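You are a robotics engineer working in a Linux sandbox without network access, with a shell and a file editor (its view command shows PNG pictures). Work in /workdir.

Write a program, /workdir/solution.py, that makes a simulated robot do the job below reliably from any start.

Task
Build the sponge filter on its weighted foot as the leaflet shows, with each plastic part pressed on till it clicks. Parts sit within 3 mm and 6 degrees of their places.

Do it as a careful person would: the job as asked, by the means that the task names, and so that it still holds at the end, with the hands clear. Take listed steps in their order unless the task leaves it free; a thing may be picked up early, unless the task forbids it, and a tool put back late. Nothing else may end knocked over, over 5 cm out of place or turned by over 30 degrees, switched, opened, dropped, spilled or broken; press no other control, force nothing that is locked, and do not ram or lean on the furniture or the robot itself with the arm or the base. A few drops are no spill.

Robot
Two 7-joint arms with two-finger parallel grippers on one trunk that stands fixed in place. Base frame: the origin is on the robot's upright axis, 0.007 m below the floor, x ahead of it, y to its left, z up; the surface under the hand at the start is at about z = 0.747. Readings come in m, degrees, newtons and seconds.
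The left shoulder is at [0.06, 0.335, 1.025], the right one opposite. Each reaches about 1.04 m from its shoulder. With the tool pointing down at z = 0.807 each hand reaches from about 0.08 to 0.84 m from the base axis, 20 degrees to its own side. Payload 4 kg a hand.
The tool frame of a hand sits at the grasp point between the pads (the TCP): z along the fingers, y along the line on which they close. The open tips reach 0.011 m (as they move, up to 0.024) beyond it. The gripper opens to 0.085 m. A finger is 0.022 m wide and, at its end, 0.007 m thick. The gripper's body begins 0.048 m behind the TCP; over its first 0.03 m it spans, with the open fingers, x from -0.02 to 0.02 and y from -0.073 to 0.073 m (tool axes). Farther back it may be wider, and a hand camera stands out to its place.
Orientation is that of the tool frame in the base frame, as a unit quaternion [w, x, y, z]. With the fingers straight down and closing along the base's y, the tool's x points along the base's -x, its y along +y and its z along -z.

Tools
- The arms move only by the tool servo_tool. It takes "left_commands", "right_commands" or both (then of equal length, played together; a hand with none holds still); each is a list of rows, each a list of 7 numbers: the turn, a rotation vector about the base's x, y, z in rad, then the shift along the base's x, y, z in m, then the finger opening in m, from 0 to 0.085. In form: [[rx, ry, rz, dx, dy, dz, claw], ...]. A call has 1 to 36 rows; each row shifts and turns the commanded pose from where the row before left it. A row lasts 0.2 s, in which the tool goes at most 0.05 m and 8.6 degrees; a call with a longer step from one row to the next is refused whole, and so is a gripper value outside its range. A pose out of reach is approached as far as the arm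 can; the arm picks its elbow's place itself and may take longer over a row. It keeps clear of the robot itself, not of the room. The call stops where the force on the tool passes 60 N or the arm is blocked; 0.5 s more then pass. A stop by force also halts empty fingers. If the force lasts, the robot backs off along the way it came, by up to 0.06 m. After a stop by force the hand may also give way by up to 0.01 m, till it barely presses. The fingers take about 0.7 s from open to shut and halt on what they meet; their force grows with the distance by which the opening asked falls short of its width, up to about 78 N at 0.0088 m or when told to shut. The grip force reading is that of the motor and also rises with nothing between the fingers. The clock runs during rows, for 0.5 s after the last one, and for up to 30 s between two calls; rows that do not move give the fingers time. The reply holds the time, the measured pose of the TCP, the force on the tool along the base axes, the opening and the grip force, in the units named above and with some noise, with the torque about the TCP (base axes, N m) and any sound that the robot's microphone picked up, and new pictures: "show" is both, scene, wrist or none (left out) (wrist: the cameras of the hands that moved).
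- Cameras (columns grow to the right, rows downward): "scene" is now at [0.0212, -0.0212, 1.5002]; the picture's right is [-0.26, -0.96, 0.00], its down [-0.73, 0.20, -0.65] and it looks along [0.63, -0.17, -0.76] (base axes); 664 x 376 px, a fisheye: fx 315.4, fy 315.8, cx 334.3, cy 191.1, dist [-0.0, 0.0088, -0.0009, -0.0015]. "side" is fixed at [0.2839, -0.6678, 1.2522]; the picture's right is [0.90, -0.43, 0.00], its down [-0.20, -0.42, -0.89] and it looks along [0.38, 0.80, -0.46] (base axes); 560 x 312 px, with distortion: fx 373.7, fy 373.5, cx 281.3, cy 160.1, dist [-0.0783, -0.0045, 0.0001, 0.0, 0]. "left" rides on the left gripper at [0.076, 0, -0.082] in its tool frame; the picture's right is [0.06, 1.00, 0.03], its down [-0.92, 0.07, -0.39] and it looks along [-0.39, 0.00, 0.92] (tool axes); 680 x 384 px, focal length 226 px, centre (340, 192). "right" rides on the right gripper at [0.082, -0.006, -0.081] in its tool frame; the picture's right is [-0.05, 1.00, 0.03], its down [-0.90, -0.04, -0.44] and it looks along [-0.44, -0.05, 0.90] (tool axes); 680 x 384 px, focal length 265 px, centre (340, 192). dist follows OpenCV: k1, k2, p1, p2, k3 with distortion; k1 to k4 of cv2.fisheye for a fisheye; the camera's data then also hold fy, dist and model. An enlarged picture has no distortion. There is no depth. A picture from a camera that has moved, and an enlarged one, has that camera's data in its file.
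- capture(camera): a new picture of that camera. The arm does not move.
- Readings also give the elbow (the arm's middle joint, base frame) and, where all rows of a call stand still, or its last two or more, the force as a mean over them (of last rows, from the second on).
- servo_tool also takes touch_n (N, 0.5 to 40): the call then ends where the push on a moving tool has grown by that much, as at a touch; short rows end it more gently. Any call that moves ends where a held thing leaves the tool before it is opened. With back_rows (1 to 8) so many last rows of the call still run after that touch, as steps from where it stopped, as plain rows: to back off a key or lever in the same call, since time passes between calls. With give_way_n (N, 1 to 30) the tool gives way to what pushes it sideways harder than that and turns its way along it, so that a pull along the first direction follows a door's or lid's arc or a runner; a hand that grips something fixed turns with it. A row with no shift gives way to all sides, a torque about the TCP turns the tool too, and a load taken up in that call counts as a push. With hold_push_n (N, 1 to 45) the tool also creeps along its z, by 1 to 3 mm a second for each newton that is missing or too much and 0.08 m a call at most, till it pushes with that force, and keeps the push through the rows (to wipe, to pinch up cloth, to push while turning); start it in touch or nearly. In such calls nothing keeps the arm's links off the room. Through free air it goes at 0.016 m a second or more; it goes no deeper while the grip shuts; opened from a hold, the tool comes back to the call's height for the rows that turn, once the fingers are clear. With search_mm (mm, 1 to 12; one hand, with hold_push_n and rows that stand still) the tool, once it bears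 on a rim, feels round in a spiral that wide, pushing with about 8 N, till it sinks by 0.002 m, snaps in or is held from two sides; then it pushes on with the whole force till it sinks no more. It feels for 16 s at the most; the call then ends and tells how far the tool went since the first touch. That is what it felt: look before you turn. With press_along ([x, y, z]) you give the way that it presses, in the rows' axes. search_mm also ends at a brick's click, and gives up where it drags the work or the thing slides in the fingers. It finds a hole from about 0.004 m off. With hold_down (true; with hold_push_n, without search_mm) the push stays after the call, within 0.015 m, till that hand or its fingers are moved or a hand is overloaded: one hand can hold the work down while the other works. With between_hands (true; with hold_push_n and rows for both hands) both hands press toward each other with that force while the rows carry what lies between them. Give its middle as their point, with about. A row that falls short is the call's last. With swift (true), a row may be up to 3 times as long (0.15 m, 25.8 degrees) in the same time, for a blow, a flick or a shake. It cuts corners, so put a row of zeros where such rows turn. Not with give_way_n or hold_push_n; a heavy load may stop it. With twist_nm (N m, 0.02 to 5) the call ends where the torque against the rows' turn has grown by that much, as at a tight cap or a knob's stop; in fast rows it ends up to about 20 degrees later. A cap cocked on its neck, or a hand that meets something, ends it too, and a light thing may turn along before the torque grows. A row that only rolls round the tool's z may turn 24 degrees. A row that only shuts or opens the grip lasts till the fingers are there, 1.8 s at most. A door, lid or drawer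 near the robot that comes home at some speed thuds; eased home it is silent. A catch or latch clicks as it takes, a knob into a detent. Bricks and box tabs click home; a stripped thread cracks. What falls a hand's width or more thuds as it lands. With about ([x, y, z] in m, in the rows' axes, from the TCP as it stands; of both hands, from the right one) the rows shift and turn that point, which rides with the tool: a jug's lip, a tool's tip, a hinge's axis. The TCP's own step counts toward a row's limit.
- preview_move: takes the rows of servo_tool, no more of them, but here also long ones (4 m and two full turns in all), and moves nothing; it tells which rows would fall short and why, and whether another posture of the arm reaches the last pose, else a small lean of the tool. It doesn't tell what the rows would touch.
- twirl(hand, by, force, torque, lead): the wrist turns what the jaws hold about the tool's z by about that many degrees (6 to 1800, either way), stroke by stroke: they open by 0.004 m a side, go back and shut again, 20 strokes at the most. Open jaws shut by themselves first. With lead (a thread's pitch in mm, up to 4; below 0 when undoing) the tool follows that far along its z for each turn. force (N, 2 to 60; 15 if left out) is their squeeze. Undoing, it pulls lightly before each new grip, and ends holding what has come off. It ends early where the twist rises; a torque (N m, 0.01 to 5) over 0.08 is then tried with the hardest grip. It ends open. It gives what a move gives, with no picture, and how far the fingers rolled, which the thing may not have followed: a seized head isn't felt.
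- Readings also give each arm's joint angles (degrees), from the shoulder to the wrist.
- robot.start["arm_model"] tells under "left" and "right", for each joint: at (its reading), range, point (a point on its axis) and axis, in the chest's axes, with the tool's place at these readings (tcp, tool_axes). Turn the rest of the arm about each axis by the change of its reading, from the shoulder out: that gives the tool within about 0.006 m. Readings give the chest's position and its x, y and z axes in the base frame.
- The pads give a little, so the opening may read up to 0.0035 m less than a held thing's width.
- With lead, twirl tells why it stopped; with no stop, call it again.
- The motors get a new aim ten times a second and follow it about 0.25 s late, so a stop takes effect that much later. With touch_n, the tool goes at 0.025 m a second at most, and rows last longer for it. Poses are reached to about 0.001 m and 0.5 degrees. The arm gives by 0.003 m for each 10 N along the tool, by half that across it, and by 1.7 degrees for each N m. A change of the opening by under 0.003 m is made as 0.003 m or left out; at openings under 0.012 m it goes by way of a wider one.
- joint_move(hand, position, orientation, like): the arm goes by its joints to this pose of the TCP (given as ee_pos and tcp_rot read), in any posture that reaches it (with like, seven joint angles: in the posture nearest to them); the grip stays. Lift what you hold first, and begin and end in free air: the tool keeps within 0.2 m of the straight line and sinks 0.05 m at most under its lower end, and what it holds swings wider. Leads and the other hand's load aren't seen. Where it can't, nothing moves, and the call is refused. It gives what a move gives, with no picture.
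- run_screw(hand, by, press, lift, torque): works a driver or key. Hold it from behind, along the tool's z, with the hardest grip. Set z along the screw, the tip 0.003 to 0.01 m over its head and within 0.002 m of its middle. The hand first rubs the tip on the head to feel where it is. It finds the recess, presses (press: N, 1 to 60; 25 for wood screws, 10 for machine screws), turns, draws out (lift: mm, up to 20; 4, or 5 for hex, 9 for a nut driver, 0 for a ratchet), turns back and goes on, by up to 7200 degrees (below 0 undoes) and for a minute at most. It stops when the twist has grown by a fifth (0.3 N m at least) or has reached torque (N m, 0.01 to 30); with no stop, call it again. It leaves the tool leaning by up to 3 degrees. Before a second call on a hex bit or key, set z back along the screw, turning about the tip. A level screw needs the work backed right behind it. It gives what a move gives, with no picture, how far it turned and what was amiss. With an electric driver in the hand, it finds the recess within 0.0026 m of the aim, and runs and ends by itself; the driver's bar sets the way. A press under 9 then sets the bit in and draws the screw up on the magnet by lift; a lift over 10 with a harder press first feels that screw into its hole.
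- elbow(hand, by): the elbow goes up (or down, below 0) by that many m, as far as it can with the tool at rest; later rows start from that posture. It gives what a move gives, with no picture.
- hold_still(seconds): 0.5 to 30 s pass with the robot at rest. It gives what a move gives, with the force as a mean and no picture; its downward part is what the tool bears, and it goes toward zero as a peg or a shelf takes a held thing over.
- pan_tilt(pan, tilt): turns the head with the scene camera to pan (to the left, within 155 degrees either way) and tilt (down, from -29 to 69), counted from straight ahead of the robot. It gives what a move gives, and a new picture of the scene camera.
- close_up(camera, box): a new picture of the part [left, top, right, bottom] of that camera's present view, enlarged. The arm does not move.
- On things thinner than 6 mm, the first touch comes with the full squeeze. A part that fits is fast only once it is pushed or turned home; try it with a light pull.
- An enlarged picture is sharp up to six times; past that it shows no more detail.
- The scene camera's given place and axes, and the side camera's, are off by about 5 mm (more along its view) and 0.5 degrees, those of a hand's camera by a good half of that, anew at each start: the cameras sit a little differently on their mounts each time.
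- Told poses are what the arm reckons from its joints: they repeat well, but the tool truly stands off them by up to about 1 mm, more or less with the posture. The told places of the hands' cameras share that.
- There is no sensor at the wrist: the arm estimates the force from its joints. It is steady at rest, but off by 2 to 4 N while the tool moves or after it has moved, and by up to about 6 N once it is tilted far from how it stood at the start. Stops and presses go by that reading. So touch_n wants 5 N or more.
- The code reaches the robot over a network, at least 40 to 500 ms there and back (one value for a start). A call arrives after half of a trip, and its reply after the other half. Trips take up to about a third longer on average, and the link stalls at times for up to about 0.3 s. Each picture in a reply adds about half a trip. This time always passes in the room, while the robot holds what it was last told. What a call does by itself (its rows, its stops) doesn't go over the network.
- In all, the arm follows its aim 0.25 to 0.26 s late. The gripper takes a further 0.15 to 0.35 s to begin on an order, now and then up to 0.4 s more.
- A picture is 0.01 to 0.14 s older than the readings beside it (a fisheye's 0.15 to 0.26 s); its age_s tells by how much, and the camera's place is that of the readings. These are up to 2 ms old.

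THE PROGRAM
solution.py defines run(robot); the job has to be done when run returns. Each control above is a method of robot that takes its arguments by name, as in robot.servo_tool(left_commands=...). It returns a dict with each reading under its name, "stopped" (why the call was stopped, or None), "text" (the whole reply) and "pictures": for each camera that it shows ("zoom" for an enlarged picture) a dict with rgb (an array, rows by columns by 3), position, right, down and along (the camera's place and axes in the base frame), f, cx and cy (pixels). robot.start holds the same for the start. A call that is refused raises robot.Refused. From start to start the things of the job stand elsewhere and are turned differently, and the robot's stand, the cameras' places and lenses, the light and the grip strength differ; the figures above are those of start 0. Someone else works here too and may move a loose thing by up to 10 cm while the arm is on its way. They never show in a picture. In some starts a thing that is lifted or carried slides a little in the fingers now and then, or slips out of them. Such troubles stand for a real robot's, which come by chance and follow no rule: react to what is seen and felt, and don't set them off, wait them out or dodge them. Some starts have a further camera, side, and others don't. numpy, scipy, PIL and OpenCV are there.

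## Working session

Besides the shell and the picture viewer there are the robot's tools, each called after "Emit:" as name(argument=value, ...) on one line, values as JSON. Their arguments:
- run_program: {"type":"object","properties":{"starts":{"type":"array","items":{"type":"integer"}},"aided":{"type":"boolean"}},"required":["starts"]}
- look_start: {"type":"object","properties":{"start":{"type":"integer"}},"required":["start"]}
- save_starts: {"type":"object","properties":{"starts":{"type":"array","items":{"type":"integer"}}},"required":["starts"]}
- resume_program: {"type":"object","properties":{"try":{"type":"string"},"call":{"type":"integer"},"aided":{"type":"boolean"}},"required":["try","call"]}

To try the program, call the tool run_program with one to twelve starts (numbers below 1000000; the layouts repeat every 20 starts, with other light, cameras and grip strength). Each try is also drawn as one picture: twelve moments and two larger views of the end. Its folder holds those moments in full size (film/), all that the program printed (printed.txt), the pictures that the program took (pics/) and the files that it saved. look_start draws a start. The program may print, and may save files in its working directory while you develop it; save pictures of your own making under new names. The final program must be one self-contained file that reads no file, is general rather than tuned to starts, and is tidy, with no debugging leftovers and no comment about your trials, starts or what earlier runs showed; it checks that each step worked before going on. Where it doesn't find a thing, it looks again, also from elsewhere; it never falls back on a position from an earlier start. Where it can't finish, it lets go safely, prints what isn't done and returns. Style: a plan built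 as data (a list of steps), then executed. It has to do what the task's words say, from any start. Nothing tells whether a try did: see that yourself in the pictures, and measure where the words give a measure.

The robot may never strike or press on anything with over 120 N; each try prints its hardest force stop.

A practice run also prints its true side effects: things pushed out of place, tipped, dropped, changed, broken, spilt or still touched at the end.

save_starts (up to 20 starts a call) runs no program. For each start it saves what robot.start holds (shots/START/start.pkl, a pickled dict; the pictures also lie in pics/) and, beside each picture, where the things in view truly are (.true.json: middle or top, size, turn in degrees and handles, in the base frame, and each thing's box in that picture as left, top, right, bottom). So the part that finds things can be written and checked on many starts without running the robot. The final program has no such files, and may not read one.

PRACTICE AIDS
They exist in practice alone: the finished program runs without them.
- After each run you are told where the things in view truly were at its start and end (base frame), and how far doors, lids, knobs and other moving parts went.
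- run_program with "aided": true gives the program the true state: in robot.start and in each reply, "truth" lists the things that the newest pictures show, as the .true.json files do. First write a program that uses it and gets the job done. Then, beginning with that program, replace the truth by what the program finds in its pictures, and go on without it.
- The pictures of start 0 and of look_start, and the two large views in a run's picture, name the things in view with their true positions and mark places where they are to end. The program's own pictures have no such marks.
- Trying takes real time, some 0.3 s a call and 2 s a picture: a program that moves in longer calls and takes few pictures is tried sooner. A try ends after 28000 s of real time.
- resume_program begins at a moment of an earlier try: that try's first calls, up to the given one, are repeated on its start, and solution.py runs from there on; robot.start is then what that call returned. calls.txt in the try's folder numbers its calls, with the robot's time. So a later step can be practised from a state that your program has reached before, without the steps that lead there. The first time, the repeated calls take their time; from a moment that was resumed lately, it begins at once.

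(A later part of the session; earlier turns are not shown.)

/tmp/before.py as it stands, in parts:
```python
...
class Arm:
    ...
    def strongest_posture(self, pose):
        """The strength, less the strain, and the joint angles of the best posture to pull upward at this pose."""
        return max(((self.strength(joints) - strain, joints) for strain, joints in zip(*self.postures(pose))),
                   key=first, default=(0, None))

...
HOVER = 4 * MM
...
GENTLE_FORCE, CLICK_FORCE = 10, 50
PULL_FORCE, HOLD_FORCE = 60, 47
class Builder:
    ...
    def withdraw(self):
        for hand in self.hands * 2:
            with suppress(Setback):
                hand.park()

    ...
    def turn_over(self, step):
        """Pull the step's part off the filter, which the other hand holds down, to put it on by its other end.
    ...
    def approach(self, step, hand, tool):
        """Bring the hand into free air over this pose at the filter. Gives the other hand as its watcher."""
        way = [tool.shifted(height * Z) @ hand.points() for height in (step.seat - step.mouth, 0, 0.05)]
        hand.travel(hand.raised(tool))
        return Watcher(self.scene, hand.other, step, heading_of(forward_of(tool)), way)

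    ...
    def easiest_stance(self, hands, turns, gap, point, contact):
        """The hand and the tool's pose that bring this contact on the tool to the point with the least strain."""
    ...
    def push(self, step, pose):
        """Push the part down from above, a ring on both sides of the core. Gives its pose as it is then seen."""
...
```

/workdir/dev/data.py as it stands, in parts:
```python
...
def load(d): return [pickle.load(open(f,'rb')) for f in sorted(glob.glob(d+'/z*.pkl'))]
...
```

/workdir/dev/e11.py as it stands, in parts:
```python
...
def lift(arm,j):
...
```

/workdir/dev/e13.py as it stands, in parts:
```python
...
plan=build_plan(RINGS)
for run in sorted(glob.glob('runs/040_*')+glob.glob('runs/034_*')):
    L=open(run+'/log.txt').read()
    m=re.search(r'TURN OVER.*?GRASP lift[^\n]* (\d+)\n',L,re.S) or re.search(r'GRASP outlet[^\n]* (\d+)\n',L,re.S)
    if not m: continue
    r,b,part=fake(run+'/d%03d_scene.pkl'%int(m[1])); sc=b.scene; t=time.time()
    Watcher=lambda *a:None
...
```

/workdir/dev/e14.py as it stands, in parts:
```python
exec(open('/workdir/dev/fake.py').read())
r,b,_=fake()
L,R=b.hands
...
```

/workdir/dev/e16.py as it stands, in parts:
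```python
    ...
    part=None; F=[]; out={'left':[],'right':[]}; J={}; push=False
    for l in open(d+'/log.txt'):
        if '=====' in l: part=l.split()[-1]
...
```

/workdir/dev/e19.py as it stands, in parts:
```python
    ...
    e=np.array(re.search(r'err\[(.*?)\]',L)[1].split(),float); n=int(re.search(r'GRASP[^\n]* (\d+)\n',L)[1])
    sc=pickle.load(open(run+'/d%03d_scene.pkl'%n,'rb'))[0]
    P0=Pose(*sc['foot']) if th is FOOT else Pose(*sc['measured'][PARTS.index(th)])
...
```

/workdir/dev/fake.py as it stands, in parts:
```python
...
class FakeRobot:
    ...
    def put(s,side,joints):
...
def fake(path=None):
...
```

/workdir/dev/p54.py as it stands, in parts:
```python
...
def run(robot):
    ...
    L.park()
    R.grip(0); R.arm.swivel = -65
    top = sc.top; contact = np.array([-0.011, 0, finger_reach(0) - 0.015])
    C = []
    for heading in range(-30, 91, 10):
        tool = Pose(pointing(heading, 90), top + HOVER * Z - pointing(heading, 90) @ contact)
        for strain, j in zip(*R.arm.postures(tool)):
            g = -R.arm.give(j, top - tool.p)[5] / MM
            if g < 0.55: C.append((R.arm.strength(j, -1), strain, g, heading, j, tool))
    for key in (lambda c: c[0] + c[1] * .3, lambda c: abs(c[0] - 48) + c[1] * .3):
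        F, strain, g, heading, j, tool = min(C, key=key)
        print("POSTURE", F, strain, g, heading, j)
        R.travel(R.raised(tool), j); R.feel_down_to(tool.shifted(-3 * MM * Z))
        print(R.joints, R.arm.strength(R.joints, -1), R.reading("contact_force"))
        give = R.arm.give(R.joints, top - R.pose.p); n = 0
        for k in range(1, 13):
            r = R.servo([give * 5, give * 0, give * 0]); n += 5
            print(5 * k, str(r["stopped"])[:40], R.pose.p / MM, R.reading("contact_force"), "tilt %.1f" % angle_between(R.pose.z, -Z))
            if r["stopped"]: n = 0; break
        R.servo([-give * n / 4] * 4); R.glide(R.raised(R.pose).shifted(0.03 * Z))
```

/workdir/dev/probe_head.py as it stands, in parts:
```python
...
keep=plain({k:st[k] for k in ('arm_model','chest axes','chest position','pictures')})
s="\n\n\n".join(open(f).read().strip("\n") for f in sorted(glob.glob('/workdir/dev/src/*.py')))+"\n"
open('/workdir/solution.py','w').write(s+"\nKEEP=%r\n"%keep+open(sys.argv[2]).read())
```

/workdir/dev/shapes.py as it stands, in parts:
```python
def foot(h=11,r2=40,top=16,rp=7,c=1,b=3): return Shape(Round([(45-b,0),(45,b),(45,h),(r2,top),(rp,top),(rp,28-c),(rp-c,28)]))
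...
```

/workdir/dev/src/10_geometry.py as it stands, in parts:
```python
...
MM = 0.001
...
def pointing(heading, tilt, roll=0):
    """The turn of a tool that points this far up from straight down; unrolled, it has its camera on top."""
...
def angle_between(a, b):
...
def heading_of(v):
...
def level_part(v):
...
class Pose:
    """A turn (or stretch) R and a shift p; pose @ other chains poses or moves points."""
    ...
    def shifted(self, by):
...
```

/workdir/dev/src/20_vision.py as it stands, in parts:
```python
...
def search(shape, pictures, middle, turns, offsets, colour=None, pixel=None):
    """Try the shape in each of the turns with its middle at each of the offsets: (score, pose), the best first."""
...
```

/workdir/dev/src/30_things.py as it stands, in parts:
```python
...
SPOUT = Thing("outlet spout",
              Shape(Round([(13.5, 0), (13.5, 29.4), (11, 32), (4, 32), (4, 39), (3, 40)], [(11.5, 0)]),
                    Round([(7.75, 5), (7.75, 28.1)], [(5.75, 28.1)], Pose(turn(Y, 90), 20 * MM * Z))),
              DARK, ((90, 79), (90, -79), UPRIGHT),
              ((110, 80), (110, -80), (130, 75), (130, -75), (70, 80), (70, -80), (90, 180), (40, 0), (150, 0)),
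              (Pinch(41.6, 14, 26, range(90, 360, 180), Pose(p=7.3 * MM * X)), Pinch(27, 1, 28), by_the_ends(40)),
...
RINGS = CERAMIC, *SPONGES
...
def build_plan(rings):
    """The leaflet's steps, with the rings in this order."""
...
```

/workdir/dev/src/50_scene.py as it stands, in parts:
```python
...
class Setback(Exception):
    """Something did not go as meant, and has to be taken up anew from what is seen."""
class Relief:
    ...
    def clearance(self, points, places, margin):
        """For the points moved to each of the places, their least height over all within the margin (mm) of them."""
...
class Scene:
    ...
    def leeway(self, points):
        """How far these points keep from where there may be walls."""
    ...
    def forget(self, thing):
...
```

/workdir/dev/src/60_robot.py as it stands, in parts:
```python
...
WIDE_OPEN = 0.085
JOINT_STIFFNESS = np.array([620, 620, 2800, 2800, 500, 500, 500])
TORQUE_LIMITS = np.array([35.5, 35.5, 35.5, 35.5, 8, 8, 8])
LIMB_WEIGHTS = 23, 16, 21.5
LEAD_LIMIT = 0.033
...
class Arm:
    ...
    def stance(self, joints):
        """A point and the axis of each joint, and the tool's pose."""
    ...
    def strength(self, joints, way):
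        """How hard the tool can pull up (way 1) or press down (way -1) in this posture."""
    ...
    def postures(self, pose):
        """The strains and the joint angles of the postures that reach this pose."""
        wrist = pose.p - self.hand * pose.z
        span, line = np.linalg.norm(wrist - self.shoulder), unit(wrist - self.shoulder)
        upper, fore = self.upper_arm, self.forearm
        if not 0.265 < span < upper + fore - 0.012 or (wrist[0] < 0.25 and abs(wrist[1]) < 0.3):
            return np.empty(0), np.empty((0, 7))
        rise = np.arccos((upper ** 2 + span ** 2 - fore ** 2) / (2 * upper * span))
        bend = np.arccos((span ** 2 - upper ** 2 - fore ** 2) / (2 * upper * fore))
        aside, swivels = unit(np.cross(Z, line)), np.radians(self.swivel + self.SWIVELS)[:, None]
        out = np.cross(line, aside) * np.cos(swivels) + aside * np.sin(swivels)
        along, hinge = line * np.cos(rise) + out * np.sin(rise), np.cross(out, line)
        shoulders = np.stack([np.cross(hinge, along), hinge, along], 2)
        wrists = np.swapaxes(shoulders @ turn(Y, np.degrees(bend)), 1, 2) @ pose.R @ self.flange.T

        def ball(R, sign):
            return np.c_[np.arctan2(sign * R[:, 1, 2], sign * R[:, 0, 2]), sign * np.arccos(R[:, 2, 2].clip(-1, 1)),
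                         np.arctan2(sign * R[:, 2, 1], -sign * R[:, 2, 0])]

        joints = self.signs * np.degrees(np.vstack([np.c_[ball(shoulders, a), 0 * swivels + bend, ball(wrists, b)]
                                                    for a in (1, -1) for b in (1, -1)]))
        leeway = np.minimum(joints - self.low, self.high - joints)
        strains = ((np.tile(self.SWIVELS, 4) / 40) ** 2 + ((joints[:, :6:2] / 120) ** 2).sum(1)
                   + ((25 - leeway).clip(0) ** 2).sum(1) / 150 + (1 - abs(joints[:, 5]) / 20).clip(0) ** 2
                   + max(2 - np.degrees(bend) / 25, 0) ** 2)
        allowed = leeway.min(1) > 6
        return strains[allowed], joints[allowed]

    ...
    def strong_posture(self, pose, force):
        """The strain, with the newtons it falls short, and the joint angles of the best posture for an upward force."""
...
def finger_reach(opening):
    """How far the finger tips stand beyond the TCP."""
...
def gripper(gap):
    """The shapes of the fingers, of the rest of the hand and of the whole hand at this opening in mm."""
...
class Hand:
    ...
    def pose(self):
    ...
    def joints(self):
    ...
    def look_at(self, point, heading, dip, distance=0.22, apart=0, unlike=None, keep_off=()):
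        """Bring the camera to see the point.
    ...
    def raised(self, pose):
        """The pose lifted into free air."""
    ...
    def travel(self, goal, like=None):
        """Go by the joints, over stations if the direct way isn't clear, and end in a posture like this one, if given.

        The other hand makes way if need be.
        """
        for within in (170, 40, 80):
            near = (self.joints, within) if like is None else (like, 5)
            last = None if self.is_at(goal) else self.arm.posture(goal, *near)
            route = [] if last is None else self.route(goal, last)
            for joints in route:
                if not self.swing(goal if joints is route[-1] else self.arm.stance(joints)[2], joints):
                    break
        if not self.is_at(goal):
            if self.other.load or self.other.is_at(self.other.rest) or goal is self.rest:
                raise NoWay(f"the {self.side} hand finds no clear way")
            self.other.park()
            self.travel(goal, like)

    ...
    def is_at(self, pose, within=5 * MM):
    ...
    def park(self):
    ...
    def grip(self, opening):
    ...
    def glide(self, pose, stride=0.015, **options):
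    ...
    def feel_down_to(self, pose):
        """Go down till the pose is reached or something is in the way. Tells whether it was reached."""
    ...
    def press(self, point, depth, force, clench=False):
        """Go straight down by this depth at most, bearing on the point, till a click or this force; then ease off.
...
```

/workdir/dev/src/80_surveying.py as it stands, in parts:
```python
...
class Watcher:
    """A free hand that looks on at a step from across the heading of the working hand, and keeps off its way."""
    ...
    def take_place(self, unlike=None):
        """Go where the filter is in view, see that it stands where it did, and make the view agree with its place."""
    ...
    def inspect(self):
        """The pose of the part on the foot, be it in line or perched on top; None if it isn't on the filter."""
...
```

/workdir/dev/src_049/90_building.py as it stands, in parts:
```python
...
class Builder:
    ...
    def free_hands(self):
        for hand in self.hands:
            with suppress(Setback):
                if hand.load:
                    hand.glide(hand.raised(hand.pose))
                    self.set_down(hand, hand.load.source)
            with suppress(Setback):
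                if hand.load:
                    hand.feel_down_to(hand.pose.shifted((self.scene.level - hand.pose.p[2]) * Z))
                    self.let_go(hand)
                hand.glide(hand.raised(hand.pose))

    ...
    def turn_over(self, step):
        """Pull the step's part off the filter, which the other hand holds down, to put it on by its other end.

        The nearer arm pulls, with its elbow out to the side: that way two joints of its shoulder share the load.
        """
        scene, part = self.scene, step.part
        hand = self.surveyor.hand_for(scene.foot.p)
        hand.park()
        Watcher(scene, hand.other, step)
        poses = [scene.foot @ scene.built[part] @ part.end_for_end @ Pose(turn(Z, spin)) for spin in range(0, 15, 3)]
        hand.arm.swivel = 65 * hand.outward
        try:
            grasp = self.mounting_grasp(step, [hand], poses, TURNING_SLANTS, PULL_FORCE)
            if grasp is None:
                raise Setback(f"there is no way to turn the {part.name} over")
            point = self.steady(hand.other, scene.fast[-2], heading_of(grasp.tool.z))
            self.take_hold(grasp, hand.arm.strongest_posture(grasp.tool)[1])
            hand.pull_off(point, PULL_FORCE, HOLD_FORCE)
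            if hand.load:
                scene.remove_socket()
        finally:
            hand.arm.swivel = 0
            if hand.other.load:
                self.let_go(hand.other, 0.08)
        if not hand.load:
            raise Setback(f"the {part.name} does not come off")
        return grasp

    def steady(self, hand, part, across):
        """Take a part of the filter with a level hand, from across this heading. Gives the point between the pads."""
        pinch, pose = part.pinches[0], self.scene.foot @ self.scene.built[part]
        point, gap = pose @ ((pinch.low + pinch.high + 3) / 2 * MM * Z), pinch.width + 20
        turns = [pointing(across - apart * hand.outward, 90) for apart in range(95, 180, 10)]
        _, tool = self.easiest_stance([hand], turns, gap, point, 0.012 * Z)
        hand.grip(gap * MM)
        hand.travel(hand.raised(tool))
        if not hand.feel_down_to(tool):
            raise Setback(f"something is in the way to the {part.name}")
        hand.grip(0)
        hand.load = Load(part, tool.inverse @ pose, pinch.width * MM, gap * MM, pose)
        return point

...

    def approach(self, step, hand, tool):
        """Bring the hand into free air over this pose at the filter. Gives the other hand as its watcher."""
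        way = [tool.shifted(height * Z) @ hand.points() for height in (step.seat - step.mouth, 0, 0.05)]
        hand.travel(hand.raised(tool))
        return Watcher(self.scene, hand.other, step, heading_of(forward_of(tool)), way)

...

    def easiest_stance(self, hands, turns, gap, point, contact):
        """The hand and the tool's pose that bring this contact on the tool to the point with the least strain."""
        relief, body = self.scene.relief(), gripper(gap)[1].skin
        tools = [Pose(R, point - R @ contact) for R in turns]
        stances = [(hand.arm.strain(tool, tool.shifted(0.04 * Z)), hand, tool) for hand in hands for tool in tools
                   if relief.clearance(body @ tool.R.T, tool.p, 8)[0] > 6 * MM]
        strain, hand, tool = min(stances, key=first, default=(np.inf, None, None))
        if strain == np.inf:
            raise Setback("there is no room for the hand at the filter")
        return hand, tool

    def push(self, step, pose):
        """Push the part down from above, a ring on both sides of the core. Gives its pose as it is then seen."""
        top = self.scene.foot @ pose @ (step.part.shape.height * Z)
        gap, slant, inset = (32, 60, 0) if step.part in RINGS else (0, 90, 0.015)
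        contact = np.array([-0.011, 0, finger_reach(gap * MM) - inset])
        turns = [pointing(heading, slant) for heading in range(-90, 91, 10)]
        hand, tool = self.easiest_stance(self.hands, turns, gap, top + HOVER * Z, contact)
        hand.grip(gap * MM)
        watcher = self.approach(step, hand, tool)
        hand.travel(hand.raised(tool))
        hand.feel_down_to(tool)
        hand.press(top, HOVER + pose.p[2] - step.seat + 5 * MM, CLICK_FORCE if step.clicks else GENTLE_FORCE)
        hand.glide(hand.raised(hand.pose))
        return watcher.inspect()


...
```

```bash
cd /workdir && python3 - <<'E'
import sys; sys.path.insert(0,'/workdir/dev'); from ed import *
sub(60,'[620, 620, 2800, 2800, 500','[620, 620, 800, 2800, 500')
s=open('dev/p54.py').read()
s=s.replace("g < 0.55","g < 0.8").replace("(lambda c: c[0] + c[1] * .3, lambda c: abs(c[0] - 48) + c[1] * .3)","(lambda c: c[0] + c[1] * .3 + 20 * c[2], lambda c: abs(c[0] - 50) + c[1] * .3 + 20 * c[2])").replace("range(1, 13)","range(1, 20)").replace("give * 5,","give * 3,").replace("n += 5","n += 3").replace("5 * k","3 * k")
open('dev/p55.py','w').write(s)
E
python3 dev/probe_head.py 325 dev/p55.py
```

```text
(no output)
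```

Emit:
resume_program(try="049_start325", call=860)

```text
start 325: the program ran to its end; ended at 1526 s after 56 calls; force stops 0; side effects: none; picture: runs/056_start325/film.png
truly, at the start (base frame, m): weighted filter foot middle [0.676, -0.086, 0.747], turned 21.0 degrees; ceramic ring middle [0.628, 0.18, 0.752], turned 38.0 degrees; coarse sponge middle [0.857, 0.219, 0.76], turned -74.0 degrees; fine sponge middle [0.724, 0.161, 0.756], turned 2.0 degrees; air stone middle [0.736, -0.353, 0.748], turned -155.0 degrees; slotted core middle [0.744, -0.265, 0.792], turned 29.0 degrees; sponge cap middle [0.606, -0.311, 0.763], turned 54.0 degrees; lift tube middle [0.753, -0.179, 0.752], turned -154.0 degrees; outlet spout middle [0.677, -0.263, 0.754], turned 119.0 degrees; air inlet middle [0.577, -0.151, 0.741], turned -109.0 degrees; teal t-shirt middle [0.687, -0.538, 0.768], its own corners (two of the hem, then the upper outer ends) [[0.7, -0.602, 0.734], [0.663, -0.543, 0.734], [0.719, -0.437, 0.734], [0.731, -0.522, 0.734]], the middle of its top edge [0.712, -0.527, 0.809], 17% lying open; tube board middle [0.659, -0.247, 0.741], turned -85.0 degrees
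truly, at the end (base frame, m): weighted filter foot middle [0.676, -0.087, 0.747], turned 21.0 degrees; ceramic ring middle [0.676, -0.087, 0.759], turned 33.0 degrees; coarse sponge middle [0.676, -0.087, 0.787], turned -100.0 degrees; fine sponge middle [0.676, -0.087, 0.819], turned -34.0 degrees; sponge cap middle [0.676, -0.087, 0.855], turned 56.0 degrees; lift tube middle [0.676, -0.087, 0.894], turned -145.0 degrees; outlet spout middle [0.477, -0.095, 0.753], turned 122.0 degrees; air inlet middle [0.577, -0.151, 0.741], turned -109.0 degrees; tube board middle [0.659, -0.247, 0.741], turned -85.0 degrees; sponge filter leaflet middle [0.978, -0.009, 0.865], turned -98.0 degrees; sponge board middle [0.75, 0.194, 0.737], turned -116.0 degrees
POSTURE 36.60970359115169 0.880556916747408 0.770992201328626 60 [-35.2  74.1 -51.5 102.9  82.3 -40.2  -1.7]
[-34.7  74.9 -49.9 101.5  83.9 -41.1  -3. ] 36.63328213350477 [-0.8  6.8 -0.7]
3 None [670.9 -96.  932.1] [-0.5  7.3 -1.4] tilt 89.7
6 None [671.  -96.1 931.7] [-1.3  7.   2.5] tilt 90.0
9 None [671.1 -96.1 931.7] [-1.   7.3  4.2] tilt 89.8
12 None [671.1 -96.2 931.6] [-1.6  6.9  8.6] tilt 90.0
15 None [670.7 -96.4 931.6] [ 0.6  7.9 11.5] tilt 90.0
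18 None [671.1 -96.3 931.7] [-0.3  8.  14.3] tilt 89.9
21 None [670.8 -96.  931.3] [-0.1  7.8 18.4] tilt 90.0
24 None [670.9 -95.9 931.4] [ 0.8  8.5 20.8] tilt 89.9
27 None [670.9 -96.1 931.4] [ 0.4  8.4 23. ] tilt 90.0
30 None [671.1 -95.9 931.4] [ 1.   7.8 26.5] tilt 89.9
33 None [671.1 -96.2 931.3] [ 0.4  8.1 29.6] tilt 90.0
36 None [671.3 -96.  931.4] [ 0.1  8.5 31.5] tilt 89.8
39 None [671.2 -96.1 931.3] [-0.5  8.5 35.7] tilt 90.1
42 None [670.9 -96.3 931.3] [ 1.1  8.9 38.4] tilt 90.2
45 None [671.2 -96.2 931.3] [-0.1  8.6 41.3] tilt 90.2
48 None [670.8 -96.5 931.3] [ 1.7 10.2 41.2] tilt 90.3
51 None [671. -97. 931.] [ 0.4  9.9 41.6] tilt 90.5
54 stopped in row 3 (right hand): the arm w [671.3 -96.5 931.3] [-1.1  7.5  2.1] tilt 90.7
POSTURE 49.961319692378446 1.5208118041251613 0.6561587784495586 80 [-39.8 102.8 -93.6  79.   14.4  41.3  88.4]
[-38.7 102.8 -90.9  77.2  10.4  41.4  93.1] 49.93712769374862 [-0.2  4.8  0.2]
3 None [674.3 -96.9 932.6] [-0.3  5.5  0.7] tilt 90.0
6 None [673.7 -96.4 930.7] [0.3 5.5 1.9] tilt 90.0
9 None [673.7 -96.2 930.7] [-0.4  5.6  5.5] tilt 89.8
12 None [673.4 -96.1 930.7] [-0.3  5.2  8.3] tilt 89.8
15 None [673.2 -96.1 930.8] [ 0.3  5.  11.3] tilt 90.0
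18 None [673.1 -96.1 930.7] [ 0.5  4.9 14. ] tilt 90.0
21 None [673.  -96.3 930.7] [ 0.6  4.9 16.7] tilt 90.0
24 None [673.  -96.3 930.7] [ 1.2  5.9 18.7] tilt 90.0
27 None [673.  -96.3 930.7] [ 1.2  5.8 21.4] tilt 90.0
30 None [672.8 -96.3 930.7] [ 2.4  5.1 24.1] tilt 90.0
33 None [672.8 -96.3 930.6] [ 2.5  5.1 26.9] tilt 90.0
36 None [672.7 -96.4 930.6] [ 2.6  5.1 29.5] tilt 90.2
39 None [672.8 -96.3 930.6] [ 3.   4.6 31.6] tilt 90.2
42 None [672.6 -96.5 930.6] [ 3.5  5.1 34.3] tilt 90.3
45 None [672.7 -96.3 930.6] [ 2.9  4.1 37.6] tilt 90.3
48 None [672.7 -96.2 930.6] [ 3.6  4.4 40.6] tilt 90.0
51 None [672.6 -96.3 930.6] [ 3.6  4.3 43.3] tilt 90.1
54 None [672.6 -96.3 930.5] [ 3.6  4.4 46.1] tilt 90.2
57 None [672.3 -96.5 930.5] [ 5.4  5.3 49.1] tilt 90.3
```

```bash
cd /workdir && python3 - <<'E'
import sys; sys.path.insert(0,'/workdir/dev'); from ed import *
sub(60,'''        for within in (170, 40, 80):
            near = (self.joints, within) if like is None else (like, 5)
            last = None if self.is_at(goal) else self.arm.posture(goal, *near)
''','''        for within in (170, 40, 80) if like is None else (5, 5, 40, 170):
            last = None if self.is_at(goal) else self.arm.posture(goal, self.joints if like is None else like, within)
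''')
sub(60,'''and end in a posture like this one, if given.''','''and best end in a posture like this one.''')
sub(90,'hand.arm.strongest_posture(grasp.tool)[1]','hand.arm.strong_posture(grasp.tool, PULL_FORCE)[1]')
sub(90,'''        _, tool = self.easiest_stance([hand], turns, gap, point, 0.012 * Z)
        hand.grip(gap * MM)
        hand.travel(hand.raised(tool))
''','''        _, tool, posture = self.pressing_stance([hand], turns, gap, point, 0.012 * Z, HOLD_FORCE)
        hand.grip(gap * MM)
        hand.travel(hand.raised(tool), posture)
''')
sub(90,'''    def approach(self, step, hand, tool):''','''    def approach(self, step, hand, tool, posture=None):''')
sub(90,'''        hand.travel(hand.raised(tool))
        return Watcher(''','''        hand.travel(hand.raised(tool), posture)
        return Watcher(''')
cut(90,'    def easiest_stance','    def push(','''    def pressing_stance(self, hands, turns, gap, point, contact, force):
        """The hand, the tool's pose and the posture that best press this contact on the tool down on the point."""
        relief, body = self.scene.relief(), gripper(gap)[1].skin
        tools = [Pose(R, point - R @ contact) for R in turns]
        stances = [(*hand.arm.strong_posture(tool, -force), hand, tool) for hand in hands for tool in tools
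                   if relief.clearance(body @ tool.R.T, tool.p, 8)[0] > 6 * MM
                   and hand.arm.strain(tool.shifted(0.04 * Z)) < np.inf]
        strain, posture, hand, tool = min(stances, key=first, default=(np.inf, None, None, None))
        if strain == np.inf:
            raise Setback("there is no room for the hand at the filter")
        return hand, tool, posture

''')
cut(90,'        gap, slant, inset = ','        hand.glide(hand.raised(hand.pose))\n        return watcher.inspect()','''        gap, slant, inset = (32, 60, 0) if step.part in RINGS else (0, 90, 0.015)
        force = CLICK_FORCE if step.clicks else GENTLE_FORCE
        contact = np.array([-0.011, 0, finger_reach(gap * MM) - inset])
        turns = [pointing(heading, slant) for heading in range(-90, 91, 10)]
        hand, tool, posture = self.pressing_stance(self.hands, turns, gap, top + HOVER * Z, contact, force)
        hand.grip(gap * MM)
        watcher = self.approach(step, hand, tool, posture)
        hand.travel(hand.raised(tool), posture)
        hand.feel_down_to(tool)
        hand.press(top, HOVER + pose.p[2] - step.seat + 5 * MM, force)
''')
E
diff -r dev/src_049 dev/src; grep -h "weighted filter foot" -m1 shots/*/pics/000_scene.true.json | head -0; python3 - <<'E'
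import json,glob
for n in range(20):
    f=glob.glob('/workdir/shots/%d/**/*scene*.true.json'%n,recursive=True)[0]
    T=json.load(open(f)); T=T if isinstance(T,list) else T.get('things',T)
    print(n,[t['centre'] for t in T if 'foot' in t['name']],end='; ')
E
```

```text
diff -r dev/src_049/60_robot.py dev/src/60_robot.py
4c4
< JOINT_STIFFNESS = np.array([620, 620, 2800, 2800, 500, 500, 500])
---
> JOINT_STIFFNESS = np.array([620, 620, 800, 2800, 500, 500, 500])
110,111c110,111
<     def strength(self, joints):
<         """How hard the tool can pull upward in this posture."""
---
>     def strength(self, joints, way):
>         """How hard the tool can pull up (way 1) or press down (way -1) in this posture."""
116c116
<         return np.min((TORQUE_LIMITS - borne * np.sign(lever)) / (abs(lever) + 1e-6))
---
>         return np.min((TORQUE_LIMITS - borne * np.sign(way * lever)) / (abs(lever) + 1e-6))
151,154c151,154
<     def strongest_posture(self, pose):
<         """The strength, less the strain, and the joint angles of the best posture to pull upward at this pose."""
<         return max(((self.strength(joints) - strain, joints) for strain, joints in zip(*self.postures(pose))),
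<                    key=first, default=(0, None))
---
>     def strong_posture(self, pose, force):
>         """The strain, with the newtons it falls short, and the joint angles of the best posture for an upward force."""
>         return min(((strain + max(abs(force) - self.strength(joints, np.sign(force)), 0), joints)
>                     for strain, joints in zip(*self.postures(pose))), key=first, default=(np.inf, None))
374c374
<         """Go by the joints, over stations if the direct way isn't clear, and end in a posture like this one, if given.
---
>         """Go by the joints, over stations if the direct way isn't clear, and best end in a posture like this one.
378,380c378,379
<         for within in (170, 40, 80):
<             near = (self.joints, within) if like is None else (like, 5)
<             last = None if self.is_at(goal) else self.arm.posture(goal, *near)
---
>         for within in (170, 40, 80) if like is None else (5, 5, 40, 170):
>             last = None if self.is_at(goal) else self.arm.posture(goal, self.joints if like is None else like, within)
diff -r dev/src_049/70_grasping.py dev/src/70_grasping.py
89c89
<             strain += pull and max(pull - hand.arm.strongest_posture(tool)[0], 0) / 2
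---
>             strain += pull and hand.arm.strong_posture(tool, pull)[0] / 2
diff -r dev/src_049/90_building.py dev/src/90_building.py
162c162
<             self.take_hold(grasp, hand.arm.strongest_posture(grasp.tool)[1])
---
>             self.take_hold(grasp, hand.arm.strong_posture(grasp.tool, PULL_FORCE)[1])
179c179
<         _, tool = self.easiest_stance([hand], turns, gap, point, 0.012 * Z)
---
>         _, tool, posture = self.pressing_stance([hand], turns, gap, point, 0.012 * Z, HOLD_FORCE)
181c181
<         hand.travel(hand.raised(tool))
---
>         hand.travel(hand.raised(tool), posture)
204c204
<     def approach(self, step, hand, tool):
---
>     def approach(self, step, hand, tool, posture=None):
207c207
<         hand.travel(hand.raised(tool))
---
>         hand.travel(hand.raised(tool), posture)
261,262c261,262
<     def easiest_stance(self, hands, turns, gap, point, contact):
<         """The hand and the tool's pose that bring this contact on the tool to the point with the least strain."""
---
>     def pressing_stance(self, hands, turns, gap, point, contact, force):
>         """The hand, the tool's pose and the posture that best press this contact on the tool down on the point."""
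265,267c265,268
<         stances = [(hand.arm.strain(tool, tool.shifted(0.04 * Z)), hand, tool) for hand in hands for tool in tools
<                    if relief.clearance(body @ tool.R.T, tool.p, 8)[0] > 6 * MM]
<         strain, hand, tool = min(stances, key=first, default=(np.inf, None, None))
---
>         stances = [(*hand.arm.strong_posture(tool, -force), hand, tool) for hand in hands for tool in tools
>                    if relief.clearance(body @ tool.R.T, tool.p, 8)[0] > 6 * MM
>                    and hand.arm.strain(tool.shifted(0.04 * Z)) < np.inf]
>         strain, posture, hand, tool = min(stances, key=first, default=(np.inf, None, None, None))
270c271
<         return hand, tool
---
>         return hand, tool, posture
275a277
>         force = CLICK_FORCE if step.clicks else GENTLE_FORCE
278c280
<         hand, tool = self.easiest_stance(self.hands, turns, gap, top + HOVER * Z, contact)
---
>         hand, tool, posture = self.pressing_stance(self.hands, turns, gap, top + HOVER * Z, contact, force)
280,281c282,283
<         watcher = self.approach(step, hand, tool)
<         hand.travel(hand.raised(tool))
---
>         watcher = self.approach(step, hand, tool, posture)
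>         hand.travel(hand.raised(tool), posture)
283c285
<         hand.press(top, HOVER + pose.p[2] - step.seat + 5 * MM, CLICK_FORCE if step.clicks else GENTLE_FORCE)
---
>         hand.press(top, HOVER + pose.p[2] - step.seat + 5 * MM, force)
0 [[0.699, 0.025, 0.761]]; 1 [[0.638, 0.108, 0.746]]; 2 [[0.682, 0.106, 0.748]]; 3 [[0.64, 0.048, 0.755]]; 4 [[0.735, -0.23, 0.756]]; 5 [[0.676, -0.086, 0.747]]; 6 [[0.724, -0.208, 0.758]]; 7 [[0.701, 0.167, 0.757]]; 8 [[0.67, 0.053, 0.753]]; 9 [[0.612, 0.08, 0.756]]; 10 [[0.694, -0.051, 0.757]]; 11 [[0.7, 0.037, 0.755]]; 12 [[0.703, -0.028, 0.76]]; 13 [[0.65, -0.11, 0.748]]; 14 [[0.587, -0.052, 0.751]]; 15 [[0.697, -0.024, 0.746]]; 16 [[0.624, 0.177, 0.744]]; 17 [[0.617, 0.01, 0.752]]; 18 [[0.741, -0.113, 0.759]]; 19 [[0.65, 0.032, 0.756]]; 
```

```bash
cd /workdir && cat > dev/e18.py <<'E'
exec(open('/workdir/dev/fake.py').read()); import re
plan=build_plan(RINGS); W=Watcher
for run in sorted(glob.glob('runs/048_*')+glob.glob('runs/040_*')+glob.glob('runs/034_start[23][58]')+glob.glob('runs/028_start2[0136]')):
    L=open(run+'/log.txt').read()
    m=re.search(r'TURN OVER.*?GRASP lift[^\n]* (\d+)\n',L,re.S) or re.search(r'GRASP outlet[^\n]* (\d+)\n',L,re.S)
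    if not m: continue
    try: r,b,part=fake(run+'/d%03d_scene.pkl'%int(m[1]))
    except Exception as e: print(run,'skip'); continue
    sc=b.scene; t=time.time()
    for h in b.hands: h.feel_down_to=h.glide=lambda p,h=h: b.link.readings.update(r.put(h.side,h.arm.posture(p,h.joints,5))) or True
    def tp(s,unlike=None): s.hand.look_at(sc.foot.p + s.step.mouth * Z, s.heading, 25, 0.24, 37, unlike, s.way)
    W.take_place=tp
    def ins(s): s.take_place(); a=(s.hand.pose@s.hand.mount).p; s.take_place(a); print('apart %.0f'%angle_between(a-sc.top,(s.hand.pose@s.hand.mount).p-sc.top),end=' ')
    W.inspect=ins
    for h in b.hands: h.press=lambda *a,h=h: print(run[5:],(sc.foot.p[:2]*100).round(),'PUSH',h.side,'hd %.0f F %.0f'%(heading_of(h.pose.z),h.arm.strength(h.joints,-1)),h.joints.round(),'elb',(h.arm.stance(h.joints)[0][3]*100).round(),end=' ')
    sc.measured[SPOUT]=sc.foot@Pose(p=plan[7].seat*Z)
    try: b.push(plan[7],Pose(p=plan[7].seat*Z)); b.withdraw()
    except Setback as e: print(run,e,end=' ')
    print(len(r.log),'%.1fs'%(time.time()-t)); sc.forget(SPOUT); r.log.clear(); t=time.time()
    def th(g,post):
        h=g.hand; h.grip(g.opening); h.travel(h.raised(g.tool),post); j=h.joints; o=h.other
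        print('     HOLD hd %.0f F %.0f'%(heading_of(o.pose.z),o.arm.strength(o.joints,-1)),o.joints.round(),'PULL',h.side,'hd %.0f F %.0f/%.0f'%(heading_of(g.tool.z),h.arm.strength(post,1),h.arm.strength(j,1)),len(r.log),end=' ')
        h.arm.swivel=0; h.other.load=None; h.other.park(); h.travel(h.raised((g.goal@g.hold).shifted(.014*Z))); print(len(r.log),end=' '); raise Setback('ok')
    b.take_hold=th
    try: b.turn_over(plan[6])
    except Setback as e: print(e,'%.1fs'%(time.time()-t))
E
OMP_NUM_THREADS=1 timeout 570 python3 dev/e18.py
```

```text
028_start21 [59. 14.] PUSH right hd 30 F 49 [ 90.  74.  63. 116. -19. -58. -52.] elb [  7.   8. 113.] apart 37 10 1.2s
     HOLD hd 100 F 48 [ -3.  88. -43.  61. -54.  63. 135.] PULL left hd -75 F 49/48 9 12 ok 4.9s
028_start23 [64.  5.] PUSH right hd 90 F 50 [-16.  74. -47.  74. -59.  56. 132.] elb [ 45. -45. 115.] apart 38 9 1.1s
     HOLD hd 96 F 47 [ -7.  84. -29.  59. -64.  74. 136.] PULL left hd -49 F 49/46 9 12 ok 5.0s
028_start26 [ 72. -21.] PUSH left hd -80 F 49 [ 18.  70.  -5.  56.  75. -64. -48.] elb [ 44.  21. 117.] apart 36 9 1.1s
     HOLD hd -82 F 48 [ 21.  84.   5.  48.  67. -72. -46.] PULL right hd 33 F 48/49 8 12 ok 4.9s
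034_start25 [68. -9.] PUSH left hd 20 F 50 [  78.   73.   42.   68.   65.   57. -131.] elb [ 15.  -6. 114.] apart 35 8 1.5s
     HOLD hd -90 F 47 [ 19.  83.  24.  59.  62. -97. -45.] PULL right hd 45 F 48/44 6 10 ok 4.7s
034_start35 [70. -2.] PUSH right hd -30 F 49 [  75.   73.   48.   75.   60.   55. -132.] elb [ 17.   6. 114.] apart 40 7 1.4s
     HOLD hd -87 F 47 [ 13.  83.  24.  59.  64. -99. -44.] PULL right hd 48 F 42/43 8 12 ok 5.0s
034_start38 [ 74. -11.] PUSH left hd -80 F 50 [ -1.  73. -31.  59. -79.  57. 131.] elb [ 46.  34. 115.] apart 36 8 1.2s
     HOLD hd -85 F 47 [  3.  87. -24.  43. -77.  68. 130.] PULL right hd 40 F 42/41 10 13 ok 5.1s
040_start22 [68. 10.] PUSH left hd 40 F 50 [  73.   72.   48.   79.   56.   58. -132.] elb [ 18.  -5. 115.] apart 40 7 1.4s
     HOLD hd 92 F 47 [ 10.  83.   0.  51.  84. -85. -45.] PULL left hd -43 F 48/46 7 11 ok 4.8s
040_start34 [59. -5.] PUSH right hd 90 F 50 [-34.  76. -57.  88. -45.  53. 131.] elb [ 39. -56. 113.] apart 43 11 1.4s
     HOLD hd -111 F 47 [  7.  83.   0.  50. -81. 100. 135.] PULL right hd 54 F 51/38 7 10 ok 4.6s
040_start36 [62. 18.] PUSH right hd -10 F 50 [  85.   73.   42.   67.   67.   55. -132.] elb [ 10.   7. 114.] apart 35 8 1.4s
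     HOLD hd 93 F 47 [ 31.  82.  29.  63.  54. -97. -44.] PULL left hd -42 F 51/37 7 11 ok 4.5s
040_start39 [65.  3.] PUSH right hd 90 F 50 [-17.  74. -47.  72. -57.  58. 130.] elb [ 44. -46. 114.] apart 35 12 1.1s
     HOLD hd 94 F 47 [-10.  84. -34.  61. -61.  70. 136.] PULL left hd -51 F 48/43 9 12 ok 4.6s
040_start48 [67.  5.] PUSH left hd -40 F 51 [-28.  77. -62. 119.  26. -55.  51.] elb [ 41.  53. 113.] apart 36 13 1.4s
     HOLD hd 47 F 47 [ 53.  82.  47. 107.   2. -98. -46.] PULL left hd -48 F 47/46 7 11 ok 4.4s
040_start49 [61.  8.] PUSH right hd -20 F 49 [  88.   71.   48.   78.   59.   55. -132.] elb [  8.   7. 115.] apart 35 8 1.3s
     HOLD hd 97 F 47 [-10.  86. -43.  65. -54.  63. 136.] PULL left hd -78 F 48/43 9 12 ok 5.2s
040_start51 [70.  4.] PUSH left hd -80 F 51 [-26.  76. -52.  74. -55.  52. 131.] elb [ 42.  51. 113.] apart 36 9 1.1s
     HOLD hd 86 F 47 [ 15.  82.  25.  60.  63. -98. -45.] PULL left hd -49 F 42/40 6 10 ok 4.6s
040_start52 [70. -3.] PUSH right hd 80 F 51 [-25.  76. -52.  73. -56.  52. 130.] elb [ 43. -51. 113.] apart 37 9 1.2s
     HOLD hd -85 F 47 [  17.   81.   30.   62.   58. -101.  -45.] PULL right hd 50 F 42/37 7 11 ok 4.7s
040_start53 [ 65. -11.] PUSH left hd -90 F 50 [ -9.  76. -46.  69. -61.  54. 132.] elb [ 46.  40. 113.] apart 34 9 1.1s
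     HOLD hd -90 F 47 [  26.   83.   34.   64.   53. -103.  -45.] PULL right hd 45 F 49/43 7 11 ok 4.7s
040_start54 [59. -5.] PUSH right hd 90 F 50 [-34.  76. -57.  87. -45.  53. 131.] elb [ 39. -56. 113.] apart 43 11 1.4s
     HOLD hd -52 F 46 [-11.  85. -43. 117.  41. -69.  42.] PULL right hd 83 F 49/40 7 12 ok 5.9s
048_start56 [62. 18.] PUSH right hd -10 F 50 [  85.   74.   42.   67.   67.   55. -132.] elb [ 10.   7. 114.] apart 35 8 1.4s
     HOLD hd 93 F 47 [ 31.  83.  29.  62.  54. -97. -45.] PULL left hd -42 F 51/37 7 11 ok 4.4s
048_start64 [ 74. -23.] PUSH left hd -80 F 50 [ 16.  75. -15.  49.  84. -57. -51.] elb [ 45.  22. 114.] apart 36 9 1.1s
     HOLD hd -73 F 48 [ 33.  83.  24.  55.  41. -73. -46.] PULL right hd 32 F 45/46 7 11 ok 4.6s
048_start67 [70. 17.] PUSH right hd -10 F 51 [  72.   72.   32.   59.   78.   57. -130.] elb [ 19.   5. 115.] apart 40 8 1.3s
     HOLD hd 86 F 47 [ 18.  82.   5.  52.  72. -78. -45.] PULL left hd -39 F 48/43 7 11 ok 4.8s
048_start68 [67.  5.] PUSH left hd -40 F 51 [-28.  77. -62. 119.  26. -55.  51.] elb [ 42.  53. 113.] apart 36 13 1.4s
     HOLD hd 47 F 47 [ 53.  82.  47. 108.   2. -98. -46.] PULL left hd -48 F 47/46 7 11 ok 4.5s
048_start69 [61.  8.] PUSH left hd 40 F 49 [  82.   70.   49.   85.   52.   62. -132.] elb [ 12.  -6. 116.] apart 40 8 1.4s
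     HOLD hd 96 F 48 [-12.  88. -47.  66. -49.  60. 134.] PULL left hd -79 F 49/42 10 14 ok 5.2s
048_start70 [69. -5.] PUSH right hd 80 F 51 [-27.  76. -52.  75. -55.  53. 131.] elb [ 42. -52. 113.] apart 37 9 1.2s
     HOLD hd -90 F 47 [  7.  81.   5.  54.  82. -89. -45.] PULL right hd 45 F 44/44 7 11 ok 4.7s
048_start71 [70.  4.] PUSH left hd -80 F 51 [-26.  76. -52.  74. -55.  52. 131.] elb [ 42.  51. 113.] apart 36 9 1.2s
     HOLD hd 87 F 47 [ 13.  81.  20.  58.  68. -96. -44.] PULL left hd -48 F 42/42 6 10 ok 4.7s
048_start72 [70. -3.] PUSH right hd 80 F 51 [-24.  76. -52.  73. -56.  52. 130.] elb [ 43. -51. 113.] apart 37 9 1.3s
     HOLD hd -85 F 47 [ 14.  80.  25.  61.  63. -99. -44.] PULL right hd 50 F 41/40 7 11 ok 5.1s
048_start73 [ 65. -11.] PUSH left hd -90 F 50 [ -9.  76. -46.  69. -61.  54. 132.] elb [ 46.  40. 113.] apart 34 9 1.1s
     HOLD hd -90 F 47 [  27.   83.   34.   65.   52. -103.  -45.] PULL right hd 45 F 49/42 8 12 ok 4.7s
048_start74 [59. -5.] PUSH right hd 90 F 50 [-34.  76. -57.  87. -45.  53. 131.] elb [ 39. -56. 113.] apart 43 11 1.4s
     HOLD hd -52 F 45 [-12.  85. -43. 116.  42. -67.  42.] PULL right hd 83 F 48/43 6 11 ok 6.1s
048_start75 [70. -2.] PUSH right hd -30 F 49 [  75.   73.   48.   75.   60.   55. -132.] elb [ 17.   6. 114.] apart 40 7 1.4s
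     HOLD hd -86 F 47 [-12.  87. -38.  58. -60.  64. 136.] PULL right hd 49 F 42/42 10 13 ok 5.5s
048_start77 [63.  3.] PUSH left hd -90 F 50 [-25.  73. -47.  78. -54.  61. 131.] elb [ 42.  51. 115.] apart 38 9 1.2s
     HOLD hd 104 F 47 [  6.  83.   5.  50. -88.  99. 134.] PULL left hd -51 F 49/44 10 13 ok 5.2s
```

```bash
cd /workdir && python3 - <<'E'
import sys; sys.path.insert(0,'/workdir/dev'); from ed import *
sub(60,'np.array([35.5, 35.5, 35.5, 35.5, 8, 8, 8])','np.array([39, 39, 39, 39, 9, 9, 9])')
sub(60,'LIMB_WEIGHTS = 23, 16, 21.5','LIMB_WEIGHTS = 23, 16, 28')
sub(60,'''        allowed = leeway.min(1) > 6
''','''        allowed = (leeway.min(1) > 6) & (np.linalg.norm(level_part(self.shoulder + upper * along), axis=1) > 0.24)
''')
E
grep -n "def level_part" -A3 dev/src/10_geometry.py
cat > dev/e19.py <<'E'
exec(open('/workdir/dev/e14.py').read().split("print(")[0]); import re
H={'left':L,'right':R}; D=[]
for d in sorted(glob.glob('/workdir/runs/048*')):
    for l in open(d+'/log.txt'):
        m=re.search(r' jm (left|right) \[.*?\] \[(.*?)\]',l)
        if m: e=H[m[1]].arm.stance(np.array(m[2].split(),float))[0][3]; D.append((np.hypot(*e[:2]),abs(e[1]),e[2],e[0]))
D=np.array(D); np.set_printoptions(precision=3); print(len(D),np.percentile(D,[0,.2,1,5,50],axis=0)); print(D[D[:,0].argsort()[:8]])
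E
python3 dev/e19.py; python3 dev/e14.py; OMP_NUM_THREADS=1 timeout 570 python3 dev/e18.py | cut -c1-135 | grep -A1 -E "048_|028_|034_|start22"
```

```text
59:def level_part(v):
60-    return v * (1, 1, 0)
61-
62-
runs/028_start21 skip
runs/028_start23 skip
runs/028_start26 skip
runs/034_start25 skip
runs/034_start35 skip
runs/034_start38 skip
runs/040_start22 skip
runs/040_start34 skip
--
runs/048_start56 skip
runs/048_start64 skip
runs/048_start67 skip
runs/048_start68 skip
runs/048_start69 skip
runs/048_start70 skip
runs/048_start71 skip
runs/048_start72 skip
runs/048_start73 skip
runs/048_start74 skip
runs/048_start75 skip
runs/048_start77 skipTraceback (most recent call last):
  File "/workdir/dev/e19.py", line 1, in <module>
    exec(open('/workdir/dev/e14.py').read().split("print(")[0]); import re
    ~~~~^^^^^^^^^^^^^^^^^^^^^^^^^^^^^^^^^^^^^^^^^^^^^^^^^^^^^^^
  File "<string>", line 2, in <module>
  File "<string>", line 14, in fake
  File "/workdir/dev/src/60_robot.py", line 161, in posture
    strain, joints = self.rough_posture(pose, near, within)
                     ~~~~~~~~~~~~~~~~~~^^^^^^^^^^^^^^^^^^^^
  File "/workdir/dev/src/60_robot.py", line 148, in rough_posture
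    strains, joints = self.postures(pose)
                      ~~~~~~~~~~~~~^^^^^^
  File "/workdir/dev/src/60_robot.py", line 143, in postures
    allowed = (leeway.min(1) > 6) & (np.linalg.norm(level_part(self.shoulder + upper * along), axis=1) > 0.24)
              ~~~~~~~~~~~~~~~~~~~~^~~~~~~~~~~~~~~~~~~~~~~~~~~~~~~~~~~~~~~~~~~~~~~~~~~~~~~~~~~~~~~~~~~~~~~~~~~~
ValueError: operands could not be broadcast together with shapes (100,) (25,) 
Traceback (most recent call last):
  File "/workdir/dev/e14.py", line 2, in <module>
    r,b,_=fake()
          ~~~~^^
  File "<string>", line 14, in fake
  File "/workdir/dev/src/60_robot.py", line 161, in posture
    strain, joints = self.rough_posture(pose, near, within)
                     ~~~~~~~~~~~~~~~~~~^^^^^^^^^^^^^^^^^^^^
  File "/workdir/dev/src/60_robot.py", line 148, in rough_posture
    strains, joints = self.postures(pose)
                      ~~~~~~~~~~~~~^^^^^^
  File "/workdir/dev/src/60_robot.py", line 143, in postures
    allowed = (leeway.min(1) > 6) & (np.linalg.norm(level_part(self.shoulder + upper * along), axis=1) > 0.24)
              ~~~~~~~~~~~~~~~~~~~~^~~~~~~~~~~~~~~~~~~~~~~~~~~~~~~~~~~~~~~~~~~~~~~~~~~~~~~~~~~~~~~~~~~~~~~~~~~~
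ValueError: operands could not be broadcast together with shapes (100,) (25,) 
```

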